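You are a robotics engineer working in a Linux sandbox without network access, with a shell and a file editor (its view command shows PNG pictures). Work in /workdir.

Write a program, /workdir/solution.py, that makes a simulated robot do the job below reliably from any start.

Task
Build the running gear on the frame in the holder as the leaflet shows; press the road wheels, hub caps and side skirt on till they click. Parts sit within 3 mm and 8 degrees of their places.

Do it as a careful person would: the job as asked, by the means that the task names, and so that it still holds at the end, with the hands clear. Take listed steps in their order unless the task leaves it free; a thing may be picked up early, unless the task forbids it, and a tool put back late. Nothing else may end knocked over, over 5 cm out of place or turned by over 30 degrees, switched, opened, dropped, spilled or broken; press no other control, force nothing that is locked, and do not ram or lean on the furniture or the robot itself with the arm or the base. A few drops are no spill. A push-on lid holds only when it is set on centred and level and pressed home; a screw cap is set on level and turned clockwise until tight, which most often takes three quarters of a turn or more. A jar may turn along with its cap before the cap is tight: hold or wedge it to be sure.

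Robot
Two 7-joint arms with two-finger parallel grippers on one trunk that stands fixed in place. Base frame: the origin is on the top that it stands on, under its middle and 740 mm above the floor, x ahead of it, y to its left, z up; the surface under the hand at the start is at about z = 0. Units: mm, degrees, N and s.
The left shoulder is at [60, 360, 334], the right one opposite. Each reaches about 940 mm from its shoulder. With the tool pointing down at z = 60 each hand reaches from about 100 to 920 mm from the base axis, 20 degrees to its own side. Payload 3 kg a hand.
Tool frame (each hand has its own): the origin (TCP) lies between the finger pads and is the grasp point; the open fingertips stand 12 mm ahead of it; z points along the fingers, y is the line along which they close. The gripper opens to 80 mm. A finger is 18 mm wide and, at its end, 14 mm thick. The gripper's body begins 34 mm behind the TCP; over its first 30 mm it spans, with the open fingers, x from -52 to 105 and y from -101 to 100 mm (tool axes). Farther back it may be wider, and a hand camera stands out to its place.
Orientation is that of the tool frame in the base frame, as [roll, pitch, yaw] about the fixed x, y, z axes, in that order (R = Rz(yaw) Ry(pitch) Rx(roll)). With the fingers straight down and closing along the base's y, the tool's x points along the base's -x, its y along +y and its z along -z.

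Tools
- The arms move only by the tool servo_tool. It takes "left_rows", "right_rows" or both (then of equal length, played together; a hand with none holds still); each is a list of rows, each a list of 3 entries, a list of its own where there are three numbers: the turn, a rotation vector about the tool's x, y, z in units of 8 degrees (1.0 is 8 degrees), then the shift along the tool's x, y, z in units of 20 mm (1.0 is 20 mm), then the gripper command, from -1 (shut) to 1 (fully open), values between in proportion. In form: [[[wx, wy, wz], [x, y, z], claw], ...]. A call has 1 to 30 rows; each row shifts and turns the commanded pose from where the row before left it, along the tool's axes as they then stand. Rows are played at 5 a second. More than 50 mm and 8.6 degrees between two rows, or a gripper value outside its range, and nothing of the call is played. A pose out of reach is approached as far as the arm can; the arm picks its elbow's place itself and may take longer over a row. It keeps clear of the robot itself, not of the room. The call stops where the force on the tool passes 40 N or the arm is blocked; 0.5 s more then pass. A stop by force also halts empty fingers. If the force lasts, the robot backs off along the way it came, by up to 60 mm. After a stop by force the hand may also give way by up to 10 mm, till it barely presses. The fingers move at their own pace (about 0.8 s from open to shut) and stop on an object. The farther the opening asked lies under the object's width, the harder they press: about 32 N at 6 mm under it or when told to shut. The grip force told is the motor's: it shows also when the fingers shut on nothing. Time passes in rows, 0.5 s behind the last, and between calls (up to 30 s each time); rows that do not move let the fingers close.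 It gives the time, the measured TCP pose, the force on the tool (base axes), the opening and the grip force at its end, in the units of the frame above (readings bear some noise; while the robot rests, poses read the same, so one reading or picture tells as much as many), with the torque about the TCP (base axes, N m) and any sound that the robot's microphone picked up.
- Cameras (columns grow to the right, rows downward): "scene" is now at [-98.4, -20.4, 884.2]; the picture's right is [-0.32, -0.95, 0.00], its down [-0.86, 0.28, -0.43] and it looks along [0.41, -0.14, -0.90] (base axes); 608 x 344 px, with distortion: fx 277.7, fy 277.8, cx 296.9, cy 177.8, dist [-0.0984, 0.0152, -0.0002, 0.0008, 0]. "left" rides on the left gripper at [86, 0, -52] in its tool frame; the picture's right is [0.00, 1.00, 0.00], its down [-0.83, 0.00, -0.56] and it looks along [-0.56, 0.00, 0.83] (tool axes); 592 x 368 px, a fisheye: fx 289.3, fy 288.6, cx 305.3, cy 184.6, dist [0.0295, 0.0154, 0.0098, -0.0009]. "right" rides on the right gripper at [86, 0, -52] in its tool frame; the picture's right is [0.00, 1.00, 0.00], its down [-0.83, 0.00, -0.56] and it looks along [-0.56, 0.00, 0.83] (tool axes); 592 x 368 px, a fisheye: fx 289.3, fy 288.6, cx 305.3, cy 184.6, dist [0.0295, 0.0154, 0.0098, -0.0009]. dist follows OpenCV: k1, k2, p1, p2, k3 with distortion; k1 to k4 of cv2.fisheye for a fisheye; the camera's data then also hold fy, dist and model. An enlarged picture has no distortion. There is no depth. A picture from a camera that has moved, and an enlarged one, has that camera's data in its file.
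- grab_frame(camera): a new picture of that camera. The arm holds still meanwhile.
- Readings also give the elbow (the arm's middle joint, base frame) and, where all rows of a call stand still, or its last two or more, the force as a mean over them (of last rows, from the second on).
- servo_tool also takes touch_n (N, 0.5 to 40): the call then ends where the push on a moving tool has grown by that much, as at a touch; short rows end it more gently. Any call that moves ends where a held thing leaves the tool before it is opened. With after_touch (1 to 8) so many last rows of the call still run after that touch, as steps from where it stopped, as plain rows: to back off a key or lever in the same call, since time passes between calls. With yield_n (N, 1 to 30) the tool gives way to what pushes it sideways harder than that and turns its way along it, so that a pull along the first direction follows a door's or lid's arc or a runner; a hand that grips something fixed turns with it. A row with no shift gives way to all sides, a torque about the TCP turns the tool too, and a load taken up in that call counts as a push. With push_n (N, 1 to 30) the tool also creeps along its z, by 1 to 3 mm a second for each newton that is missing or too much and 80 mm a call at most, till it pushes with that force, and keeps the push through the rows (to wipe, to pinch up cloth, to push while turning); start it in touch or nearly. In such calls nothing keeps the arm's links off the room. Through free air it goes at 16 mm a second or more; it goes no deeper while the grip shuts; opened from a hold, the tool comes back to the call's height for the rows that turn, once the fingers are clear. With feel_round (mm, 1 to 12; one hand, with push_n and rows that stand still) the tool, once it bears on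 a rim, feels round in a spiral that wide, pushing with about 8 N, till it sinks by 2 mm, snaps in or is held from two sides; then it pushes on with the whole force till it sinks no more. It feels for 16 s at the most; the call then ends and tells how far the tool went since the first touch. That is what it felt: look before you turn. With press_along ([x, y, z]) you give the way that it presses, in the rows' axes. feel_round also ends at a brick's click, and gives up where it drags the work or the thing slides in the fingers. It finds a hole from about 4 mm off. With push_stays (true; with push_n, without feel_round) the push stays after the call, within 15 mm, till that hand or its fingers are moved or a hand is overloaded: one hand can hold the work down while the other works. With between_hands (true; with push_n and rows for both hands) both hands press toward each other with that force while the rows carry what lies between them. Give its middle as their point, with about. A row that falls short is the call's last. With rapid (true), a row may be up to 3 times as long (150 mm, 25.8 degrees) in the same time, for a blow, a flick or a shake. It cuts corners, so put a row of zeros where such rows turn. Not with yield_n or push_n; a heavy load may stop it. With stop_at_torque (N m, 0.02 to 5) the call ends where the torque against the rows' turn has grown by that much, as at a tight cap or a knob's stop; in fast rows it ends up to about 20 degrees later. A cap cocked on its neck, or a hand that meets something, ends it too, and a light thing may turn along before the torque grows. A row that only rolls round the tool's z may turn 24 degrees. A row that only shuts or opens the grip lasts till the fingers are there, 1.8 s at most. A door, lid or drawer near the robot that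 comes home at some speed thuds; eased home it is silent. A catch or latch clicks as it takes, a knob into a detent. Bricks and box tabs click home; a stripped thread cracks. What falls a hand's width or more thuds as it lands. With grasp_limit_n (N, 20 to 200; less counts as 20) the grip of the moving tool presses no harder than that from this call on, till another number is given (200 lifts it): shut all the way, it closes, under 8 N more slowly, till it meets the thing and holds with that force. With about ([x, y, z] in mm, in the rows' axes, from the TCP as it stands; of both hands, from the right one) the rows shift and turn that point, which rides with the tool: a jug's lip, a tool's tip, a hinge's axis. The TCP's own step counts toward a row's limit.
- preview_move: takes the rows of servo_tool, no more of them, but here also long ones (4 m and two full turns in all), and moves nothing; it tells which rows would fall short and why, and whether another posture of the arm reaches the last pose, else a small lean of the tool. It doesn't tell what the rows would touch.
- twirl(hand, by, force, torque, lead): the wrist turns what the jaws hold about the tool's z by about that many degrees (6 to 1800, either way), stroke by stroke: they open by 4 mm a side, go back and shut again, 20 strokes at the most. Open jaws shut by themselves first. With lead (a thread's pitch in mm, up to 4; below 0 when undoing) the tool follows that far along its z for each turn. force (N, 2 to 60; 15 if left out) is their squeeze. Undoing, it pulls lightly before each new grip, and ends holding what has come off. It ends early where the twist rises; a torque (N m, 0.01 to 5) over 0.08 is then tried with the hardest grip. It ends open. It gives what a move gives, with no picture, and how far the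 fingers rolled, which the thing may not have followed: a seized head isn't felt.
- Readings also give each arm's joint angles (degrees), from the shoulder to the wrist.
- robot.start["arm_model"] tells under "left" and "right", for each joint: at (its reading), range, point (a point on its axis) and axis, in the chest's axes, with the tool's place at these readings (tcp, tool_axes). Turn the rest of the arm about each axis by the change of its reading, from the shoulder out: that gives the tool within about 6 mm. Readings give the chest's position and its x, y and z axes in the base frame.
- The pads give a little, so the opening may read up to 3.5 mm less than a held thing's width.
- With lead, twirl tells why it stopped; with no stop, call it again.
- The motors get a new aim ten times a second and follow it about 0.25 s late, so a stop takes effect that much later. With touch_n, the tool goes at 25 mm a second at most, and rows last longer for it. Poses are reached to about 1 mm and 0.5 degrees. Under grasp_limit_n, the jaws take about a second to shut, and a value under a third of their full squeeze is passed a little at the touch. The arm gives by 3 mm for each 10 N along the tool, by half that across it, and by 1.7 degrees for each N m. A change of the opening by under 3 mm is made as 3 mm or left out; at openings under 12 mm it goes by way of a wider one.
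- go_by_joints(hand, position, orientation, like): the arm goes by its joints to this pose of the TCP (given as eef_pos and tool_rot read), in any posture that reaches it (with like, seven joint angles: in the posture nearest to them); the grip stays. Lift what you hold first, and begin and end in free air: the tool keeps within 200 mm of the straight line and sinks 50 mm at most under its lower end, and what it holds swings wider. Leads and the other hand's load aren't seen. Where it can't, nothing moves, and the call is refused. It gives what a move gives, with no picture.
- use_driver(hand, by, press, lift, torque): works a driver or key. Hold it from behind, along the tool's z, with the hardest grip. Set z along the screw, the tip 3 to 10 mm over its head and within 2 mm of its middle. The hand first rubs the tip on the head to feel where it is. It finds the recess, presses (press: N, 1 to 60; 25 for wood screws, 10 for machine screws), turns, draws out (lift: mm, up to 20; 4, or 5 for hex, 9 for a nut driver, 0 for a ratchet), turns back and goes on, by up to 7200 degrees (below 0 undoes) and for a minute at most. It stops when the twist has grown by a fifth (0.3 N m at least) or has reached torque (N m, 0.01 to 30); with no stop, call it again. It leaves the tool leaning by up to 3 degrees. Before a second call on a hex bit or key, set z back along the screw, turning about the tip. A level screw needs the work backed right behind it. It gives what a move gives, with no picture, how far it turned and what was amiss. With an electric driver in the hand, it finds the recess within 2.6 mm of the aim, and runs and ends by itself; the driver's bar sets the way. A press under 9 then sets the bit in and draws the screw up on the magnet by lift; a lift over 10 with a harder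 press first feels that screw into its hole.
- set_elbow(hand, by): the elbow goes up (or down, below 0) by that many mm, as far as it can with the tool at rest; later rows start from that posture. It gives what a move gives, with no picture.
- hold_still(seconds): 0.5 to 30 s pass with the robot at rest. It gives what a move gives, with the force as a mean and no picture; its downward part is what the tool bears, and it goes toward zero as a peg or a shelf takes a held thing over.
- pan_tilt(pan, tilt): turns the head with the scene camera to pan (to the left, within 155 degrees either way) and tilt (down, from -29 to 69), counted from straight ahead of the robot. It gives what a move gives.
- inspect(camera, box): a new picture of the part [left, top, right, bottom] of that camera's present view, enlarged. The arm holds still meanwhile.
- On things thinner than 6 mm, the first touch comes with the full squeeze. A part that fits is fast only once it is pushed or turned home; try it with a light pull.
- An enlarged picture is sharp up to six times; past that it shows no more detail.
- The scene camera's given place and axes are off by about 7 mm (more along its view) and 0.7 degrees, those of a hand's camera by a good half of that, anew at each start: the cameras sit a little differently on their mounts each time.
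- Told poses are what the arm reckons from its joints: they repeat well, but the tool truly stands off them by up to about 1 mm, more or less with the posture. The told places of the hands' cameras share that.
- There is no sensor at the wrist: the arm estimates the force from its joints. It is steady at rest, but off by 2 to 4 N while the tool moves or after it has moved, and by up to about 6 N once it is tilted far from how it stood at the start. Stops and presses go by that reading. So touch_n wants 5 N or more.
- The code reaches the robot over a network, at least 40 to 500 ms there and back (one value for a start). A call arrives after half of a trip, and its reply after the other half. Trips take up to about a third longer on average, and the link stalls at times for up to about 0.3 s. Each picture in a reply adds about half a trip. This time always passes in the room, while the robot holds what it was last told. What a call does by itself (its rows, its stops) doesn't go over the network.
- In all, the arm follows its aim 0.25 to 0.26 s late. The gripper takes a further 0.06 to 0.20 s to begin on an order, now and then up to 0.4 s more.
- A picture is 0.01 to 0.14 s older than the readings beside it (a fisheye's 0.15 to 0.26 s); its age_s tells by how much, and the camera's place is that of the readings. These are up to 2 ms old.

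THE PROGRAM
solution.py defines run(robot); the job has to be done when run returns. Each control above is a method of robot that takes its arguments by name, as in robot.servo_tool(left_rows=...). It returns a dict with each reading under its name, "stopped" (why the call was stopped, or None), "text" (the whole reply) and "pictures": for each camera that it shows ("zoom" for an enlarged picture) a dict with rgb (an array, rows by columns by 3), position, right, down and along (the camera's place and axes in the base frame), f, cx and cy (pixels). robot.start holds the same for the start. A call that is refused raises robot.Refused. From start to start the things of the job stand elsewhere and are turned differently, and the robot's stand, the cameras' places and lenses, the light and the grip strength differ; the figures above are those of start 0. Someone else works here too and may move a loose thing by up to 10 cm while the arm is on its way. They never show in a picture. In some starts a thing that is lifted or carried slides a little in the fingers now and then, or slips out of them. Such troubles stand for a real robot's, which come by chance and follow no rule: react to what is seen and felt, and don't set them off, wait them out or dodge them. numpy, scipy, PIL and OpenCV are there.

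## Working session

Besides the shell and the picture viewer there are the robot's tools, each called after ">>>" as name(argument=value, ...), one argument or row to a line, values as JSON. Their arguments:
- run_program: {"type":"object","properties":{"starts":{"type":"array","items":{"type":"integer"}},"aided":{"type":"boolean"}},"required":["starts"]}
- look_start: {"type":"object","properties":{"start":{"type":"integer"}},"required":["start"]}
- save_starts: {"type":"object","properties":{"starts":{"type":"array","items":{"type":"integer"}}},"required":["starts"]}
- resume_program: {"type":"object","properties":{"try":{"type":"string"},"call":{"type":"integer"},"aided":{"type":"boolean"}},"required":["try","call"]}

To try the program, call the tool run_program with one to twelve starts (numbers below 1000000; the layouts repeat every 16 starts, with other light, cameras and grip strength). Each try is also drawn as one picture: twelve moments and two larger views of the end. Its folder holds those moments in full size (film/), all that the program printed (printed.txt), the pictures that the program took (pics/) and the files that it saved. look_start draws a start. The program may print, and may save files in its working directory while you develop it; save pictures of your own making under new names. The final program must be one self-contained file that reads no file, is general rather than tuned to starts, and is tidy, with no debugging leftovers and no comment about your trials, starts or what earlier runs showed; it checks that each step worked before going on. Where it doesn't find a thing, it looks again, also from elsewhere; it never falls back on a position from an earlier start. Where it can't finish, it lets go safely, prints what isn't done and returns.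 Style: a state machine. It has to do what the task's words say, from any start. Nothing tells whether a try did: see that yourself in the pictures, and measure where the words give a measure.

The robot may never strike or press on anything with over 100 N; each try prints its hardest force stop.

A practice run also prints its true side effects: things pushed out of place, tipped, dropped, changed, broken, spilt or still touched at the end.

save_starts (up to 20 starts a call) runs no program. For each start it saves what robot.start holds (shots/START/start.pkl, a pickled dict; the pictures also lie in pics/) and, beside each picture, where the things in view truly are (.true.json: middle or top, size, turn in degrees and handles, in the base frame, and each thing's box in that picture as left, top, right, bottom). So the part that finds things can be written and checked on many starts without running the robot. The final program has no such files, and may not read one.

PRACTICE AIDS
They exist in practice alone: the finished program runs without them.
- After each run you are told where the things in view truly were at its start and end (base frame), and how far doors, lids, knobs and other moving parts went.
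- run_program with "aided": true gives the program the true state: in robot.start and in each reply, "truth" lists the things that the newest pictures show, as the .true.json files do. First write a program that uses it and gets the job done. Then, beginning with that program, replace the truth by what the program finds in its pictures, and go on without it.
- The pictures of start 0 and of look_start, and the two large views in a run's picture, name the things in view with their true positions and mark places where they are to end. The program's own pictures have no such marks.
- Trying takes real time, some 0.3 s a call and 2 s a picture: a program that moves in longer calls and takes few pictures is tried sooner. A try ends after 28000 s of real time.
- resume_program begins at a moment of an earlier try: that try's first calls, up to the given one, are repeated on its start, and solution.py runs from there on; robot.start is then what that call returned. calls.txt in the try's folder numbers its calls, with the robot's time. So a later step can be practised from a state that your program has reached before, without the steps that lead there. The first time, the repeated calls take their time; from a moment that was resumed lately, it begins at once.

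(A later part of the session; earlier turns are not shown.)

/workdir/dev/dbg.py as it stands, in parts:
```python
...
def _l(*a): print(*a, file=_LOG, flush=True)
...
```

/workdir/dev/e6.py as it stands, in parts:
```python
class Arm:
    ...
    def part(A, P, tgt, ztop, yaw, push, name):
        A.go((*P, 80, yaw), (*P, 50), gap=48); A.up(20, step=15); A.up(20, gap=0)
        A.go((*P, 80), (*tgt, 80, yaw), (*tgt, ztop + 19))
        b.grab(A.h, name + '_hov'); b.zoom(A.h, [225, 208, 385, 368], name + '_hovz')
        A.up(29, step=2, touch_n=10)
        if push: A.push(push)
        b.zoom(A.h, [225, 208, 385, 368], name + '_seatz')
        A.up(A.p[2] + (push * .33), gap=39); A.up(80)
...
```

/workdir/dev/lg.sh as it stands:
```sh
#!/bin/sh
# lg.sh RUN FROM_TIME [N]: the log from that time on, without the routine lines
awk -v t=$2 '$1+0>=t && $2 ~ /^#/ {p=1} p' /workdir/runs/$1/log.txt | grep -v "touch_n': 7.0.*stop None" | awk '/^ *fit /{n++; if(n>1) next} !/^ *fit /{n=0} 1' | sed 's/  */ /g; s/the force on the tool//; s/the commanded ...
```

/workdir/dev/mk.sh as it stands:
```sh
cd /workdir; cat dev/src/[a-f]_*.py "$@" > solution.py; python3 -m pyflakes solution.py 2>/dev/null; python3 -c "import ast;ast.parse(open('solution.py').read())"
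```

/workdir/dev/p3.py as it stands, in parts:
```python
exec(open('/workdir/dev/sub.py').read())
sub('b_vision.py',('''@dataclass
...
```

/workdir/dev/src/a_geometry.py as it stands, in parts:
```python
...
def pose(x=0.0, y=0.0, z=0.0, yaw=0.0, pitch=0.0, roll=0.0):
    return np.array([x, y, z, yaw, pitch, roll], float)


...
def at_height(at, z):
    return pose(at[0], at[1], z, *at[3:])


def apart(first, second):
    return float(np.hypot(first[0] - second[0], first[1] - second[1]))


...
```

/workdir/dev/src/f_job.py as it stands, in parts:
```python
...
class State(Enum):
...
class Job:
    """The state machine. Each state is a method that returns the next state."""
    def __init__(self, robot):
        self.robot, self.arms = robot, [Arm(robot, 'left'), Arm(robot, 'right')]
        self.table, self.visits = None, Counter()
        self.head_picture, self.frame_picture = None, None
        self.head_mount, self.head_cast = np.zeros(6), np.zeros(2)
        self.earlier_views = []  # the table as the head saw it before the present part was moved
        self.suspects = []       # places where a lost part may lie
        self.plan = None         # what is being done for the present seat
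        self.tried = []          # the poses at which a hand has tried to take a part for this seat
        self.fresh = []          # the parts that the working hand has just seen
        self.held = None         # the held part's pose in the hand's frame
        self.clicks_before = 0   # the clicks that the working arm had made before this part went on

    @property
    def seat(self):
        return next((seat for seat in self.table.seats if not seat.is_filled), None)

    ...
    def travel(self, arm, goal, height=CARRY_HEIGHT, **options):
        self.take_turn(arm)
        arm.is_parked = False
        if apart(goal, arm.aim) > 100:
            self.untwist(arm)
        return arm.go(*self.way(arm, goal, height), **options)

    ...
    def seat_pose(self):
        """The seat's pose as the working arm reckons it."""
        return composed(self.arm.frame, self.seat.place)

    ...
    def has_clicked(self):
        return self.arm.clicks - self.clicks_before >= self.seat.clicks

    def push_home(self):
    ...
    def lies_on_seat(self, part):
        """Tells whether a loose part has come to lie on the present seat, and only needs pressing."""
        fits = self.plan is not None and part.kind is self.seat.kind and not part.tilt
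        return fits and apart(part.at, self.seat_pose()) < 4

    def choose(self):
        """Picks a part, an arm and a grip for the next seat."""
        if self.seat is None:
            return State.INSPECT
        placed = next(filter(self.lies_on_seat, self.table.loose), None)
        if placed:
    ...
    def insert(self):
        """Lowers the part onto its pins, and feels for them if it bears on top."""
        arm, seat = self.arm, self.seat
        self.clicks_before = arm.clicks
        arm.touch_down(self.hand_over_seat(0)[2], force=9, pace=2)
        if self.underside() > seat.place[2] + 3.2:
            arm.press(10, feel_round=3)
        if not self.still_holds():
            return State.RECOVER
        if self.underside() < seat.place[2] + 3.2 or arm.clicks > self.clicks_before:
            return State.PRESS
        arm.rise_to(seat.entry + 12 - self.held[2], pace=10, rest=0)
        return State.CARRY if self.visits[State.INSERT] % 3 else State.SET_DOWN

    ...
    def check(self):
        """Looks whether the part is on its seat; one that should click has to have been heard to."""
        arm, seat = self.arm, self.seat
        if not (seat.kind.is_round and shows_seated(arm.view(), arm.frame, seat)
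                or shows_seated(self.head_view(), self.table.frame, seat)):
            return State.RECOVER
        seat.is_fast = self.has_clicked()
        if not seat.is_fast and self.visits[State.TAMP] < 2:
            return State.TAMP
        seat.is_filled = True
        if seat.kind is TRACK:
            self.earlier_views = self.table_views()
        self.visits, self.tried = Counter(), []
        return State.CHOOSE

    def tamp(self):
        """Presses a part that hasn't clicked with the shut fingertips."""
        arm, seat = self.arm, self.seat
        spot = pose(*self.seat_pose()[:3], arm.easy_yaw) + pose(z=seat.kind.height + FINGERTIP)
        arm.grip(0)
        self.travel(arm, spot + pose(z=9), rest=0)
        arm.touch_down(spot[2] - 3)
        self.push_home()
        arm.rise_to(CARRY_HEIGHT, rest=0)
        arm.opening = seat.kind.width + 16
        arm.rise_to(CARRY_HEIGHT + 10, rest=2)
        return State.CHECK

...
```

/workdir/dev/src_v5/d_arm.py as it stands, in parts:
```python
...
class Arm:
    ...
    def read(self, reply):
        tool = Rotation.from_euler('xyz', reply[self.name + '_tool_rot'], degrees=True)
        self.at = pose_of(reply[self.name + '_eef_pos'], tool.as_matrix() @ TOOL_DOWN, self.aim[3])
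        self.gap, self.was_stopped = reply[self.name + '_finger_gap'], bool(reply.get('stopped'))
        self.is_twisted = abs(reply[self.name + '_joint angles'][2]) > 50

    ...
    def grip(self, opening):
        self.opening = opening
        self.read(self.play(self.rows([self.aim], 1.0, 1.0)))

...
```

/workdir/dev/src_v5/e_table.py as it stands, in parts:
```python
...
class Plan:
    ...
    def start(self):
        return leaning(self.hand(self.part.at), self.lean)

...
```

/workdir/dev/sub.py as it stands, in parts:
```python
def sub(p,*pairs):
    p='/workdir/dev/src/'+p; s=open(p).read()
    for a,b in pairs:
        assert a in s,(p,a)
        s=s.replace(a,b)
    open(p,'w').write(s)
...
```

```bash
cd /workdir; grep -n "skirt" runs/049_start4814/log.txt | head -20; sh dev/lg.sh runs/049_start4814 380 50 2>/dev/null | head -60; ls runs | tail -5; cat solution.py | tail -60
```

```text
231: 549.4 #329-330 choose -> APPROACH side skirt SEAT right part [480.1  11.5   2.   -8.4] start [476.5 -13.2  16.5  81.6   0.   -4. ] open 50 room 4.7 end [399.2 -35.1  46.5  90.    0.    0. ] tilt 0>0
233: 554.6 #332-333 choose -> GRASP side skirt SEAT right part [479.4  11.5   2.   -8.4] start [477.2  -3.3  16.5  81.6   0.   -4. ] open 50 room 4.7 end [399.2 -25.1  46.5  90.    0.    0. ] tilt 0>0
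241: 585.5 #348-354 examine -> CHOOSE side skirt [397.3  -8.8  35.1  -0.1  -0.   -0.1] tilt -38
242: 615.4 #354-357 choose -> APPROACH side skirt STAGE right part [397.3  -8.8  35.1  -0.1] start [397.4  62.   59.9  89.9   0.1  -4. ] open 50 room 6.2 end [226.7 117.6  27.7 115.    0.   25. ] tilt -38>13
249: 644.6 #369-375 examine -> CHOOSE side skirt [396.8  -8.8  34.9  -0.   -0.   -0.1] tilt -37
250: 674.1 #375-378 choose -> APPROACH side skirt STAGE right part [396.8  -8.8  34.9  -0. ] start [396.8  62.   59.6  90.    0.1  -4. ] open 50 room 5.9 end [226.7 117.5  27.2 115.    0.   25. ] tilt -37>12
258: 703.0 #390-396 examine -> CHOOSE side skirt [396.8  -9.1  34.8  -0.   -0.   -0. ] tilt -34
259: 724.6 #396-399 choose -> APPROACH side skirt STAGE right part [396.8  -9.1  34.8  -0. ] start [396.9  61.7  59.   90.    0.   -4. ] open 50 room 5.3 end [226.4 117.4  26.  115.    0.   25. ] tilt -34>9
266: 754.4 #411-417 examine -> CHOOSE side skirt [396.9  -9.6  34.3  -0.   -0.   -0. ] tilt -31
267: 777.3 #417-420 choose -> APPROACH side skirt STAGE right part [396.9  -9.6  34.3  -0. ] start [396.8 -80.4  57.9  90.    0.   -4. ] open 50 room 4.3 end [ 216.7 -110.9   24.5   90.     0.    25. ] tilt -31>6
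274: 806.5 #432-438 examine -> CHOOSE side skirt [396.9  -9.5  34.5   0.   -0.    0. ] tilt -31
275: 836.4 #438-441 choose -> APPROACH side skirt STAGE right part [396.9  -9.5  34.5   0. ] start [396.9 -80.3  58.   90.   -0.   -4. ] open 50 room 4.4 end [ 216.7 -110.9   24.4   90.     0.    25. ] tilt -31>6
282: 866.8 #453-459 examine -> CHOOSE side skirt [397.1  -9.5  34.4   0.   -0.    0.1] tilt -29
283: 891.2 #459-462 choose -> APPROACH side skirt STAGE right part [397.1  -9.5  34.4   0. ] start [397.1 -80.4  57.5  90.   -0.1  -4. ] open 50 room 3.9 end [ 216.6 -110.9   23.8   90.     0.    25. ] tilt -29>4
290: 922.7 #475-481 examine -> CHOOSE side skirt [397.1  -9.5  34.7   0.1  -0.    0. ] tilt -27
291: 944.9 #481-484 choose -> APPROACH side skirt STAGE right part [397.1  -9.5  34.7   0.1] start [397.3 -80.3  57.3  90.1  -0.   -4. ] open 50 room 3.7 end [ 216.4 -110.9   22.7   90.     0.    25. ] tilt -27>2
298: 976.5 #497-503 examine -> CHOOSE side skirt [397.4  -9.4  34.1   0.2  -0.    0.1] tilt -27
299:1000.8 #503-506 choose -> APPROACH side skirt STAGE right part [397.4  -9.4  34.1   0.2] start [397.6 -80.3  56.6  90.2  -0.1  -4. ] open 50 room 2.9 end [ 216.4 -110.9   22.5   90.     0.    25. ] tilt -27>2
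306:1031.0 #518-524 examine -> CHOOSE side skirt [397.4  -9.5  34.1   0.2  -0.    0.2] tilt -26
307:1061.5 #524-527 choose -> APPROACH side skirt STAGE right part [397.4  -9.5  34.1   0.2] start [397.6 -80.4  56.4  90.2  -0.2  -4. ] open 50 room 2.7 end [ 216.3 -110.9   22.3   90.     0.    25. ] tilt -26>1
049_start6403
049_start6404
049_start6405
049_start6406
050_start4814
import numpy as np
from scipy.spatial.transform import Rotation
np.set_printoptions(suppress=True, precision=1)
def run(robot):
    st={'r':robot.start}
    def show(tag,r):
        print(tag, np.array(r['right_eef_pos']), 'F',np.array(r['right_force']), r.get('heard'), str(r.get('stopped'))[:60])
        st['r']=r
    def truth():
        r=robot.grab_frame(camera='scene')
        for t in r['truth']:
            if 'skirt' in t['name'] or 'track' in t['name']: print('   ',t['name'][-5:],t['centre'],t['foot_top_z'],t['tilt'],end='')
        print()
    def row(d):
        R=Rotation.from_euler('xyz',st['r']['right_tool_rot'],degrees=True).as_matrix()
        return [[0,0,0],(np.array(d,float)@R/20).tolist(),-1]
    show('start',robot.start); print(sorted(robot.start.keys())); truth()
    d=np.array([400,-10,80])-st['r']['right_eef_pos']
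    show('over',robot.servo_tool(right_rows=[row(d/8)]*8+[row((0,0,0))]*3)); truth()
    show('touch',robot.servo_tool(right_rows=[row((0,0,-3))]*10,touch_n=7)); truth()
    show('press',robot.servo_tool(right_rows=[row((0,0,0))]*8,push_n=8)); truth()
    show('press',robot.servo_tool(right_rows=[row((0,0,0))]*8,push_n=25)); truth()
    show('press+yield',robot.servo_tool(right_rows=[row((0,0,0))]*12,push_n=30,yield_n=2)); truth()
```

```bash
cd /workdir; cp -r dev/src dev/src_v6; python3 - <<'E'
exec(open('dev/sub.py').read())
sub('f_job.py',
("""        self.clicks_before = 0   # the clicks that the working arm had made before this part went on
""", ""),
("""        return self.arm.clicks - self.clicks_before >= self.seat.clicks
""", """        return sum(arm.clicks for arm in self.arms) >= self.seat.clicks
"""),
("""        self.clicks_before = arm.clicks
""", ""),
("or arm.clicks > self.clicks_before:", "or arm.clicks:"),
("""        self.visits, self.tried = Counter(), []
        return State.CHOOSE
""", """        self.visits, self.tried = Counter(), []
        for arm in self.arms:
            arm.clicks = 0
        return State.CHOOSE
"""),
('''        """Tells whether a loose part has come to lie on the present seat, and only needs pressing."""
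        fits = self.plan is not None and part.kind is self.seat.kind and not part.tilt
        return fits and apart(part.at, self.seat_pose()) < 4
''', '''        """Tells whether a loose part has come to lie on the present seat, and only needs pressing.

        A skirt may hang tipped on its posts, and then lies a little aside; pressing levels it.
        """
        if self.plan is None or part.kind is not self.seat.kind or self.visits[State.TAMP] >= 2:
            return False
        tilt = abs(part.tilt)
        return tilt <= 50 * (part.kind is SKIRT) and apart(part.at, self.seat_pose()) < 4 + tilt / 20
'''),
("self.travel(arm, spot + pose(z=9), rest=0)", "self.travel(arm, spot + pose(z=20), rest=0)"),
)
E
grep -n "clicks" dev/src/*.py
cat > dev/slipseat.py <<'E'


# ---- development: the skirt is let fall from right over its seat
import random as _rd
_align = Job.align
_once = set()
def _drop(self):
    if self.seat.kind is not SKIRT or _once: return _align(self)
    _once.add(1); _rd.seed(int(abs(self.robot.start['left_eef_pos'][0]) * 10))
    arm = self.arm
    at = arm.aim + pose(_rd.uniform(-1.5, 1.5), _rd.uniform(-1.5, 1.5), _rd.choice([0, 0, -10, -20]))
    arm.go(at, rest=2)
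    arm.grip(75)
    arm.go(at_height(at, 120), rest=3); arm.grip(0)
    _l(f"      FAKE drop from {at}")
    return State.RECOVER
Job.align = _drop
E
sh dev/mk.sh dev/dbg.py
```

```text
dev/src/d_arm.py:27:        self.easy_yaw, self.is_parked, self.clicks = -90 * self.side, False, 0
dev/src/d_arm.py:75:            self.clicks += 'snap' in str(reply.get('heard'))
dev/src/e_table.py:10:    clicks under the force.
dev/src/e_table.py:17:    clicks: int
dev/src/f_job.py:193:        return sum(arm.clicks for arm in self.arms) >= self.seat.clicks
dev/src/f_job.py:498:        if self.underside() < seat.place[2] + 3.2 or arm.clicks:
dev/src/f_job.py:533:            arm.clicks = 0
```

>>> run_program(
  starts=[4814],
)

```text
start 4814: the program ran to its end; ended at 646 s after 384 calls; force stops 0; side effects: none; picture: runs/051_start4814/film.png
truly, at the start (base frame, mm): smooth idler middle [372.0, 355.0, 14.0], turned -97.0 degrees; toothed sprocket middle [325.0, -342.0, 14.0], turned -83.0 degrees; moulded track middle [202.0, 44.0, 10.0], turned -63.0 degrees; big road wheel middle [245.0, 298.0, 14.0], turned -97.0 degrees; big road wheel middle [324.0, 288.0, 14.0], turned -97.0 degrees; big road wheel middle [404.0, 279.0, 14.0], turned -97.0 degrees; big road wheel middle [198.0, -285.0, 14.0], turned -83.0 degrees; big road wheel middle [277.0, -275.0, 14.0], turned -83.0 degrees; big road wheel middle [356.0, -266.0, 14.0], turned -83.0 degrees; hub cap middle [293.0, 365.0, 11.0], turned -97.0 degrees; side skirt middle [481.0, 11.0, 6.0], turned -98.0 degrees; leaflet middle [647.0, 53.0, 133.0], turned -91.0 degrees; blue kitting tray middle [328.0, 324.0, 7.0], turned -97.0 degrees; track side frame middle [380.0, -10.0, 25.0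], turned -90.0 degrees; red tape gun middle [158.0, 704.0, 29.0], turned 10.0 degrees
truly, at the end (base frame, mm): smooth idler middle [381.0, 129.0, 23.0], turned -98.0 degrees; toothed sprocket middle [382.0, -149.0, 23.0], turned -80.0 degrees; moulded track middle [374.0, -10.0, 23.0], turned -90.0 degrees; big road wheel middle [369.0, -70.0, 23.0], turned -129.0 degrees; big road wheel middle [369.0, 90.0, 23.0], turned -82.0 degrees; big road wheel middle [369.0, 50.0, 23.0], turned -73.0 degrees; big road wheel middle [369.0, -110.0, 23.0], turned -68.0 degrees; big road wheel middle [369.0, -30.0, 23.0], turned -70.0 degrees; big road wheel middle [369.0, 10.0, 23.0], turned -82.0 degrees; hub cap middle [381.0, 129.0, 37.0], turned -102.0 degrees; hub cap middle [381.0, -149.0, 37.0], turned -16.0 degrees; side skirt middle [400.0, -10.0, 38.0], turned -90.0 degrees
The running gear is complete.
```

```bash
cd /workdir; sh dev/lg.sh 051_start4814 545 40; sh dev/mk.sh dev/dbg.py dev/slipseat.py
```

```text
 553.3 #325-326 approach -> GRASP 
 559.7 #326-330 grasp -> CARRY at [264.9 -68.8 16.2 90.5 0. 0.1] gap 52.7 tw 0 part-seat [-107.8 -3.2 -12.6]
 562.5 #330-331 carry -> ALIGN at [252.7 -66.4 100.5 90.1 -0.1 0.1] gap 52.7 tw 1 part-seat [-119.6 -0.8 71.8]
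 fit track guess [ 56. 0. -14.8 -90. 0. 0. ] -> [56.04, 1.3, -13.22, -90.08, 1.33, 0.0] sup 0.69 inview 0.36
 571.8 #331-339 align -> INSERT at [373.9 -66.6 56.4 90.6 0.1 0.1] gap 52.7 tw 0 part-seat [-0.1 -0.1 29.4]
 #340 {'touch_n': 9} pos [373.4 -65.9 28.3] F [ 0.5 -0.3 1.5] gap 52.7 heard None stop None
 575.4 #339-340 insert -> PRESS at [373.4 -65.9 28.3 90.7 -0.1 -0. ] gap 52.7 tw 0 part-seat [-0.6 0.7 1.5]
 #341 {'push_n': 8} pos [373.4 -65.9 28.3] F [-1.8 -0.5 9.2] gap 52.7 heard None stop None
 578.5 #340-342 press -> RELEASE at [373.5 -66.7 28.3 90.7 -0.1 0.1] gap 52.7 tw 0 part-seat [-0.6 -0.1 1.5]
 582.4 #342-345 release -> CHECK at [373.4 -66.6 84.8 90.3 -0.1 0.1] gap 60.7 tw 0
 fit track guess [372.9 -10.1 14. -0.1 0. 0. ] -> [371.67, -10.24, 13.93, -0.06, 0.0, 0.0] sup 0.47 inview 0.89
 587.2 #345-351 check -> CHOOSE at [ 399.7 -380.1 450.2 90.1 -0.1 -0. ] gap 60.7 tw 0
 587.2 #351-352 choose -> APPROACH side skirt SEAT right part [479.8 11.4 2. -8.4] start [476.2 -13.3 16.5 81.6 0. -4. ] open 50 room 4.8 end [398.9 -35.1 46.5 89.9 0. 0. ] tilt 0>0
 592.2 #352-354 approach -> CHOOSE side[479.3 11.4 2. -8.4]
 592.2 #354-355 choose -> GRASP side skirt SEAT right part [479.3 11.4 2. -8.4] start [477.1 -3.5 16.5 81.6 0. -4. ] open 50 room 4.7 end [398.9 -25.1 46.5 89.9 0. 0. ] tilt 0>0
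 598.6 #355-359 grasp -> CARRY at [477. -3.5 16.9 81.7 -0.2 -3.9] gap 33.2 tw 0 part-seat [ 82. 20.9 -30.9]
 601.0 #359-360 carry -> ALIGN at [399.4 -25.3 82.4 89.9 0.1 0.1] gap 33.2 tw 0 part-seat [ 1.2 -0.7 34.5]
 fit side skirt guess [ 15. 0. -14.9 -90. 0. 0. ] -> [15.68, 2.1, -15.61, -90.06, 0.34, 0.0] sup 0.77 inview 0.53
 609.1 #360-368 align -> INSERT at [400.4 -25.6 59. 89.9 -0.4 0.1] gap 33.2 tw 0 part-seat [ 0.1 -0.2 10.5]
 #369 {'touch_n': 9} pos [400.1 -25.3 55.5] F [-2. -0.7 -2.1] gap 33.1 heard None stop row 5 (right hand):  changed by as much as was asked; 
 #370 {'push_n': 10, 'feel_round': 3} pos [399.8 -26.6 49.1] F [-2.8 3.9 7.9] gap 33.4 heard None stop None
 629.3 #368-371 insert -> PRESS at [399.8 -26.9 49.1 92.1 -0.6 -1.4] gap 33.4 tw 0 part-seat [-0.7 -1.5 0.6]
 #372 {'push_n': 25} pos [399.9 -26.9 48.8] F [-7.4 -0.6 24.1] gap 33.4 heard None stop None
 #373 {'push_n': 6} pos [399.8 -26.9 49. ] F [-2.8 4. 5.6] gap 33.4 heard None stop None
 #375 {'push_n': 30.0, 'yield_n': 2} pos [399.8 -26.2 47.9] F [-1.8 -2.7 30.1] gap 33.4 heard snap stop None
 #376 {'push_n': 6, 'yield_n': 2} pos [399.8 -26.2 47.9] F [-0.6 -1.7 8.2] gap 33.4 heard None stop None
 638.8 #371-377 press -> RELEASE at [399.8 -26.2 47.9 92.5 -0.5 -1.5] gap 33.4 tw 0 part-seat [-0.8 -0.8 -0.6]
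 642.1 #377-380 release -> CHECK at [398.3 -27.3 84. 94.5 -0.5 -1.5] gap 42.4 tw 0
 fit side skirt guess [398.9 -10.1 33. -0.1 0. 0. ] -> [398.67, -10.24, 33.29, 0.31, 0.0, 0.0] sup 0.99 inview 1.00
 646.2 #380-383 check -> CHOOSE at [ 399.9 -380.2 449.8 89.9 -0.1 -0.2] gap 42.4 tw 0
 646.2 #383-383 choose -> INSPECT SEAT right part [479.3 11.4 2. -8.4] start [477.1 -3.5 16.5 81.6 0. -4. ] open 50 room 4.7 end [398.9 -25.1 46.5 89.9 0. 0. ] tilt 0>0
 fit road wheel guess [368. 9.9 15. -0.1 0. 0. ] -> [367.65, 9.68, 15.42, -0.1, 0.0, 0.0] sup 1.00 inview 1.00
 646.2 #383-384 inspect -> WITHDRAW at [ 399.9 -380.2 449.8 89.9 -0.1 -0.2] gap 42.4 tw 0
 646.2 #384-384 withdraw -> END at [ 399.9 -380.2 449.8 89.9 -0.1 -0.2] gap 42.4 tw 0
```

>>> run_program(
  starts=[8000,8001,8002,8003,8004,8005,8006,8007],
  aided=true,
)

```text
start 8000: the program ran to its end; ended at 969 s after 511 calls; force stops 1, the hardest at 40 N; side effects: none; picture: runs/052_start8000/film.png
truly, at the start (base frame, mm): smooth idler middle [336.0, 248.0, 14.0], turned -92.0 degrees; toothed sprocket middle [428.0, -461.0, 14.0], turned -76.0 degrees; moulded track middle [244.0, -63.0, 11.0], turned 88.0 degrees; big road wheel middle [213.0, 180.0, 14.0], turned -92.0 degrees; big road wheel middle [293.0, 177.0, 14.0], turned -92.0 degrees; big road wheel middle [373.0, 175.0, 14.0], turned -92.0 degrees; big road wheel middle [294.0, -419.0, 14.0], turned -76.0 degrees; big road wheel middle [372.0, -400.0, 14.0], turned -76.0 degrees; big road wheel middle [450.0, -381.0, 14.0], turned -76.0 degrees; hub cap middle [256.0, 251.0, 11.0], turned -92.0 degrees; hub cap middle [350.0, -480.0, 11.0], turned -76.0 degrees; side skirt middle [487.0, -78.0, 6.0], turned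 -83.0 degrees; leaflet middle [643.0, -85.0, 133.0], turned -89.0 degrees; track side frame middle [380.0, -110.0, 25.0], turned -90.0 degrees; blue kitting tray middle [294.0, 213.0, 7.0], turned -92.0 degrees; blue kitting tray middle [381.0, -435.0, 7.0], turned -76.0 degrees
truly, at the end (base frame, mm): smooth idler middle [382.0, 29.0, 23.0], turned -91.0 degrees; toothed sprocket middle [381.0, -249.0, 23.0], turned -75.0 degrees; moulded track middle [375.0, -111.0, 23.0], turned -90.0 degrees; big road wheel middle [369.0, -170.0, 23.0], turned -92.0 degrees; big road wheel middle [369.0, -50.0, 23.0], turned -92.0 degrees; big road wheel middle [369.0, -90.0, 23.0], turned -92.0 degrees; big road wheel middle [369.0, -210.0, 23.0], turned -151.0 degrees; big road wheel middle [369.0, -10.0, 23.0], turned -60.0 degrees; big road wheel middle [369.0, -130.0, 23.0], turned -75.0 degrees; hub cap middle [381.0, -249.0, 37.0], turned -107.0 degrees; hub cap middle [381.0, 29.0, 37.0], turned -75.0 degrees; side skirt middle [400.0, -110.0, 38.0], turned -90.0 degrees; blue kitting tray middle [381.0, -435.0, 7.0], turned -76.0 degrees
The running gear is complete.

start 8001: the program ran to its end; ended at 802 s after 404 calls; force stops 0; side effects: none; picture: runs/052_start8001/film.png
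truly, at the start (base frame, mm): smooth idler middle [423.0, 333.0, 14.0], turned -86.0 degrees; toothed sprocket middle [464.0, -362.0, 14.0], turned -85.0 degrees; moulded track middle [184.0, 42.0, 9.0], turned 93.0 degrees; big road wheel middle [308.0, 254.0, 14.0], turned -86.0 degrees; big road wheel middle [388.0, 259.0, 14.0], turned -86.0 degrees; big road wheel middle [467.0, 264.0, 14.0], turned -86.0 degrees; big road wheel middle [338.0, -301.0, 14.0], turned -85.0 degrees; big road wheel middle [417.0, -294.0, 14.0], turned -85.0 degrees; big road wheel middle [497.0, -287.0, 14.0], turned -85.0 degrees; hub cap middle [343.0, 328.0, 11.0], turned -86.0 degrees; hub cap middle [384.0, -369.0, 11.0], turned -85.0 degrees; side skirt middle [501.0, 15.0, 6.0], turned 98.0 degrees; leaflet middle [650.0, 10.0, 133.0], turned -91.0 degrees; track side frame middle [380.0, -10.0, 25.0], turned -90.0 degrees; blue kitting tray middle [385.0, 295.0, 7.0], turned -86.0 degrees; blue kitting tray middle [421.0, -330.0, 7.0], turned -85.0 degrees
truly, at the end (base frame, mm): smooth idler middle [381.0, 129.0, 23.0], turned -86.0 degrees; toothed sprocket middle [381.0, -149.0, 23.0], turned -79.0 degrees; moulded track middle [375.0, -10.0, 23.0], turned -90.0 degrees; big road wheel middle [369.0, -70.0, 23.0], turned -86.0 degrees; big road wheel middle [369.0, 10.0, 23.0], turned -86.0 degrees; big road wheel middle [369.0, 50.0, 23.0], turned -86.0 degrees; big road wheel middle [369.0, -110.0, 23.0], turned -100.0 degrees; big road wheel middle [369.0, 90.0, 23.0], turned -77.0 degrees; big road wheel middle [369.0, -30.0, 23.0], turned -84.0 degrees; hub cap middle [381.0, 129.0, 37.0], turned -86.0 degrees; hub cap middle [381.0, -149.0, 37.0], turned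 -85.0 degrees; side skirt middle [400.0, -10.0, 38.0], turned -90.0 degrees; blue kitting tray middle [421.0, -330.0, 7.0], turned -85.0 degrees
The running gear is complete.

start 8002: the program ran to its end; ended at 710 s after 390 calls; force stops 0; side effects: none; picture: runs/052_start8002/film.png
truly, at the start (base frame, mm): smooth idler middle [398.0, 272.0, 14.0], turned -112.0 degrees; toothed sprocket middle [515.0, -436.0, 14.0], turned -87.0 degrees; moulded track middle [132.0, -104.0, 9.0], turned -97.0 degrees; big road wheel middle [259.0, 250.0, 14.0], turned -112.0 degrees; big road wheel middle [334.0, 221.0, 14.0], turned -112.0 degrees; big road wheel middle [408.0, 191.0, 14.0], turned -112.0 degrees; big road wheel middle [391.0, -370.0, 14.0], turned -87.0 degrees; big road wheel middle [471.0, -366.0, 14.0], turned -87.0 degrees; big road wheel middle [551.0, -362.0, 14.0], turned -87.0 degrees; hub cap middle [323.0, 302.0, 11.0], turned -112.0 degrees; hub cap middle [435.0, -440.0, 11.0], turned -87.0 degrees; side skirt middle [465.0, -63.0, 6.0], turned -82.0 degrees; leaflet middle [648.0, -59.0, 133.0], turned -92.0 degrees; track side frame middle [380.0, -60.0, 25.0], turned -90.0 degrees; blue kitting tray middle [347.0, 254.0, 7.0], turned -112.0 degrees; blue kitting tray middle [473.0, -402.0, 7.0], turned -87.0 degrees
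truly, at the end (base frame, mm): smooth idler middle [380.0, 79.0, 23.0], turned -115.0 degrees; toothed sprocket middle [380.0, -199.0, 23.0], turned -80.0 degrees; moulded track middle [373.0, -60.0, 23.0], turned -90.0 degrees; big road wheel middle [369.0, -160.0, 23.0], turned -125.0 degrees; big road wheel middle [369.0, -40.0, 23.0], turned -108.0 degrees; big road wheel middle [369.0, 0.0, 23.0], turned -104.0 degrees; big road wheel middle [369.0, 40.0, 23.0], turned -60.0 degrees; big road wheel middle [369.0, -80.0, 23.0], turned -87.0 degrees; big road wheel middle [369.0, -120.0, 23.0], turned -74.0 degrees; hub cap middle [381.0, -199.0, 37.0], turned -101.0 degrees; hub cap middle [381.0, 79.0, 37.0], turned -75.0 degrees; side skirt middle [400.0, -60.0, 38.0], turned -90.0 degrees
The running gear is complete.

start 8003: the program ran to its end; ended at 645 s after 359 calls; force stops 0; side effects: none; picture: runs/052_start8003/film.png
truly, at the start (base frame, mm): smooth idler middle [466.0, 369.0, 14.0], turned -82.0 degrees; toothed sprocket middle [420.0, -396.0, 14.0], turned -86.0 degrees; moulded track middle [130.0, -7.0, 9.0], turned -81.0 degrees; big road wheel middle [357.0, 282.0, 14.0], turned -82.0 degrees; big road wheel middle [436.0, 293.0, 14.0], turned -82.0 degrees; big road wheel middle [515.0, 303.0, 14.0], turned -82.0 degrees; big road wheel middle [296.0, -332.0, 14.0], turned -86.0 degrees; big road wheel middle [375.0, -327.0, 14.0], turned -86.0 degrees; big road wheel middle [455.0, -322.0, 14.0], turned -86.0 degrees; hub cap middle [387.0, 359.0, 11.0], turned -82.0 degrees; hub cap middle [340.0, -401.0, 11.0], turned -86.0 degrees; side skirt middle [284.0, 13.0, 6.0], turned -84.0 degrees; leaflet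 middle [644.0, -17.0, 133.0], turned -89.0 degrees; track side frame middle [380.0, -10.0, 25.0], turned -90.0 degrees; blue kitting tray middle [431.0, 328.0, 7.0], turned -82.0 degrees; blue kitting tray middle [378.0, -363.0, 7.0], turned -86.0 degrees
truly, at the end (base frame, mm): smooth idler middle [380.0, 129.0, 23.0], turned -82.0 degrees; toothed sprocket middle [380.0, -148.0, 23.0], turned -76.0 degrees; moulded track middle [374.0, -8.0, 23.0], turned -90.0 degrees; big road wheel middle [369.0, 10.0, 23.0], turned -79.0 degrees; big road wheel middle [369.0, 50.0, 23.0], turned -81.0 degrees; big road wheel middle [369.0, 90.0, 23.0], turned -66.0 degrees; big road wheel middle [369.0, -110.0, 23.0], turned -71.0 degrees; big road wheel middle [369.0, -30.0, 23.0], turned -86.0 degrees; big road wheel middle [369.0, -70.0, 23.0], turned -76.0 degrees; hub cap middle [381.0, 129.0, 37.0], turned -78.0 degrees; hub cap middle [381.0, -149.0, 37.0], turned -105.0 degrees; side skirt middle [400.0, -10.0, 38.0], turned -90.0 degrees; blue kitting tray middle [378.0, -363.0, 7.0], turned -86.0 degrees
The running gear is complete.

start 8004: the program ran to its end; ended at 602 s after 369 calls; force stops 0; side effects: none; picture: runs/052_start8004/film.png
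truly, at the start (base frame, mm): smooth idler middle [317.0, 344.0, 14.0], turned -70.0 degrees; toothed sprocket middle [482.0, -399.0, 14.0], turned -96.0 degrees; moulded track middle [199.0, -12.0, 10.0], turned 113.0 degrees; big road wheel middle [230.0, 235.0, 14.0], turned -70.0 degrees; big road wheel middle [305.0, 263.0, 14.0], turned -70.0 degrees; big road wheel middle [380.0, 291.0, 14.0], turned -70.0 degrees; big road wheel middle [370.0, -316.0, 14.0], turned -96.0 degrees; big road wheel middle [450.0, -324.0, 14.0], turned -96.0 degrees; big road wheel middle [529.0, -332.0, 14.0], turned -96.0 degrees; hub cap middle [242.0, 316.0, 11.0], turned -70.0 degrees; hub cap middle [402.0, -391.0, 11.0], turned -96.0 degrees; side skirt middle [497.0, 62.0, 6.0], turned -95.0 degrees; leaflet middle [648.0, -10.0, 133.0], turned -90.0 degrees; blue kitting tray middle [292.0, 297.0, 7.0], turned -70.0 degrees; track side frame middle [380.0, -10.0, 25.0], turned -90.0 degrees
truly, at the end (base frame, mm): smooth idler middle [381.0, 129.0, 23.0], turned -100.0 degrees; toothed sprocket middle [381.0, -148.0, 23.0], turned -96.0 degrees; moulded track middle [374.0, -10.0, 23.0], turned -90.0 degrees; big road wheel middle [369.0, -70.0, 23.0], turned -70.0 degrees; big road wheel middle [369.0, -110.0, 23.0], turned -100.0 degrees; big road wheel middle [369.0, 10.0, 23.0], turned -70.0 degrees; big road wheel middle [369.0, 50.0, 23.0], turned -96.0 degrees; big road wheel middle [369.0, 90.0, 23.0], turned -80.0 degrees; big road wheel middle [369.0, -30.0, 23.0], turned -96.0 degrees; hub cap middle [381.0, -149.0, 37.0], turned -110.0 degrees; hub cap middle [381.0, 129.0, 37.0], turned -126.0 degrees; side skirt middle [400.0, -10.0, 38.0], turned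 -90.0 degrees; blue kitting tray middle [446.0, -360.0, 7.0], turned -96.0 degrees
The running gear is complete.

start 8005: the program ran to its end; ended at 614 s after 401 calls; force stops 0; side effects: none; picture: runs/052_start8005/film.png
truly, at the start (base frame, mm): smooth idler middle [444.0, 389.0, 14.0], turned -92.0 degrees; toothed sprocket middle [364.0, -421.0, 14.0], turned -120.0 degrees; moulded track middle [231.0, -29.0, 11.0], turned -76.0 degrees; big road wheel middle [322.0, 321.0, 14.0], turned -92.0 degrees; big road wheel middle [402.0, 318.0, 14.0], turned -92.0 degrees; big road wheel middle [482.0, 315.0, 14.0], turned -92.0 degrees; big road wheel middle [296.0, -298.0, 14.0], turned -120.0 degrees; big road wheel middle [365.0, -339.0, 14.0], turned -120.0 degrees; big road wheel middle [435.0, -379.0, 14.0], turned -120.0 degrees; hub cap middle [364.0, 392.0, 11.0], turned -92.0 degrees; side skirt middle [464.0, -3.0, 6.0], turned -84.0 degrees; leaflet middle [644.0, -6.0, 133.0], turned -91.0 degrees; blue kitting tray middle [403.0, 354.0, 7.0], turned -92.0 degrees; track side frame middle [380.0, -10.0, 25.0], turned -90.0 degrees; red tape gun middle [158.0, 704.0, 29.0], turned 10.0 degrees
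truly, at the end (base frame, mm): smooth idler middle [381.0, 128.0, 23.0], turned -92.0 degrees; toothed sprocket middle [381.0, -150.0, 23.0], turned -110.0 degrees; moulded track middle [375.0, -11.0, 23.0], turned -90.0 degrees; big road wheel middle [369.0, -110.0, 23.0], turned -48.0 degrees; big road wheel middle [369.0, 50.0, 23.0], turned -92.0 degrees; big road wheel middle [369.0, 90.0, 23.0], turned -76.0 degrees; big road wheel middle [369.0, -70.0, 23.0], turned -120.0 degrees; big road wheel middle [369.0, 10.0, 23.0], turned -120.0 degrees; big road wheel middle [369.0, -30.0, 23.0], turned -120.0 degrees; hub cap middle [381.0, 129.0, 37.0], turned -116.0 degrees; hub cap middle [381.0, -149.0, 37.0], turned -121.0 degrees; side skirt middle [396.0, -10.0, 41.0], turned -92.0 degrees; blue kitting tray middle [403.0, 354.0, 7.0], turned -92.0 degrees; blue kitting tray middle [347.0, -370.0, 7.0], turned -120.0 degrees
Not done: side skirt (no click heard)

start 8006: the program ran to its end; ended at 646 s after 378 calls; force stops 0; side effects: none; picture: runs/052_start8006/film.png
truly, at the start (base frame, mm): smooth idler middle [454.0, 385.0, 14.0], turned -74.0 degrees; toothed sprocket middle [371.0, -367.0, 14.0], turned -91.0 degrees; moulded track middle [202.0, 4.0, 10.0], turned 90.0 degrees; big road wheel middle [359.0, 283.0, 14.0], turned -74.0 degrees; big road wheel middle [436.0, 305.0, 14.0], turned -74.0 degrees; big road wheel middle [513.0, 326.0, 14.0], turned -74.0 degrees; big road wheel middle [253.0, -293.0, 14.0], turned -91.0 degrees; big road wheel middle [333.0, -294.0, 14.0], turned -91.0 degrees; big road wheel middle [413.0, -296.0, 14.0], turned -91.0 degrees; hub cap middle [377.0, 363.0, 11.0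], turned -74.0 degrees; hub cap middle [291.0, -366.0, 11.0], turned -91.0 degrees; side skirt middle [510.0, -26.0, 6.0], turned -92.0 degrees; leaflet middle [648.0, -10.0, 133.0], turned -90.0 degrees; blue kitting tray middle [426.0, 339.0, 7.0], turned -74.0 degrees; track side frame middle [380.0, -10.0, 25.0], turned -90.0 degrees
truly, at the end (base frame, mm): smooth idler middle [381.0, 128.0, 23.0], turned -74.0 degrees; toothed sprocket middle [381.0, -149.0, 23.0], turned -96.0 degrees; moulded track middle [374.0, -10.0, 23.0], turned -90.0 degrees; big road wheel middle [369.0, 10.0, 23.0], turned -74.0 degrees; big road wheel middle [369.0, 50.0, 23.0], turned -74.0 degrees; big road wheel middle [369.0, 90.0, 23.0], turned -58.0 degrees; big road wheel middle [369.0, -110.0, 23.0], turned -77.0 degrees; big road wheel middle [369.0, -70.0, 23.0], turned -91.0 degrees; big road wheel middle [369.0, -30.0, 23.0], turned -91.0 degrees; hub cap middle [381.0, 129.0, 37.0], turned -74.0 degrees; hub cap middle [381.0, -149.0, 37.0], turned -92.0 degrees; side skirt middle [400.0, -10.0, 38.0], turned -90.0 degrees; blue kitting tray middle [426.0, 339.0, 7.0], turned -74.0 degrees
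The running gear is complete.

start 8007: the program ran to its end; ended at 631 s after 379 calls; force stops 0; side effects: none; picture: runs/052_start8007/film.png
truly, at the start (base frame, mm): smooth idler middle [537.0, 396.0, 14.0], turned -99.0 degrees; toothed sprocket middle [336.0, -332.0, 14.0], turned -98.0 degrees; moulded track middle [238.0, -9.0, 11.0], turned 104.0 degrees; big road wheel middle [408.0, 344.0, 14.0], turned -99.0 degrees; big road wheel middle [487.0, 331.0, 14.0], turned -99.0 degrees; big road wheel middle [566.0, 319.0, 14.0], turned -99.0 degrees; big road wheel middle [226.0, -245.0, 14.0], turned -98.0 degrees; big road wheel middle [305.0, -255.0, 14.0], turned -98.0 degrees; big road wheel middle [385.0, -266.0, 14.0], turned -98.0 degrees; hub cap middle [458.0, 409.0, 11.0], turned -99.0 degrees; side skirt middle [484.0, 39.0, 6.0], turned -83.0 degrees; leaflet middle [639.0, -16.0, 133.0], turned -90.0 degrees; blue kitting tray middle [492.0, 367.0, 7.0], turned -99.0 degrees; track side frame middle [380.0, 40.0, 25.0], turned -90.0 degrees
truly, at the end (base frame, mm): smooth idler middle [381.0, 178.0, 23.0], turned -99.0 degrees; toothed sprocket middle [381.0, -99.0, 23.0], turned -95.0 degrees; moulded track middle [374.0, 41.0, 23.0], turned -90.0 degrees; big road wheel middle [369.0, 60.0, 23.0], turned -106.0 degrees; big road wheel middle [369.0, 100.0, 23.0], turned -100.0 degrees; big road wheel middle [369.0, 140.0, 23.0], turned -85.0 degrees; big road wheel middle [369.0, -60.0, 23.0], turned -98.0 degrees; big road wheel middle [369.0, -20.0, 23.0], turned -98.0 degrees; big road wheel middle [369.0, 20.0, 23.0], turned -100.0 degrees; hub cap middle [381.0, 179.0, 37.0], turned -104.0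 degrees; hub cap middle [381.0, -99.0, 37.0], turned -71.0 degrees; side skirt middle [400.0, 40.0, 38.0], turned -90.0 degrees
The running gear is complete.
```

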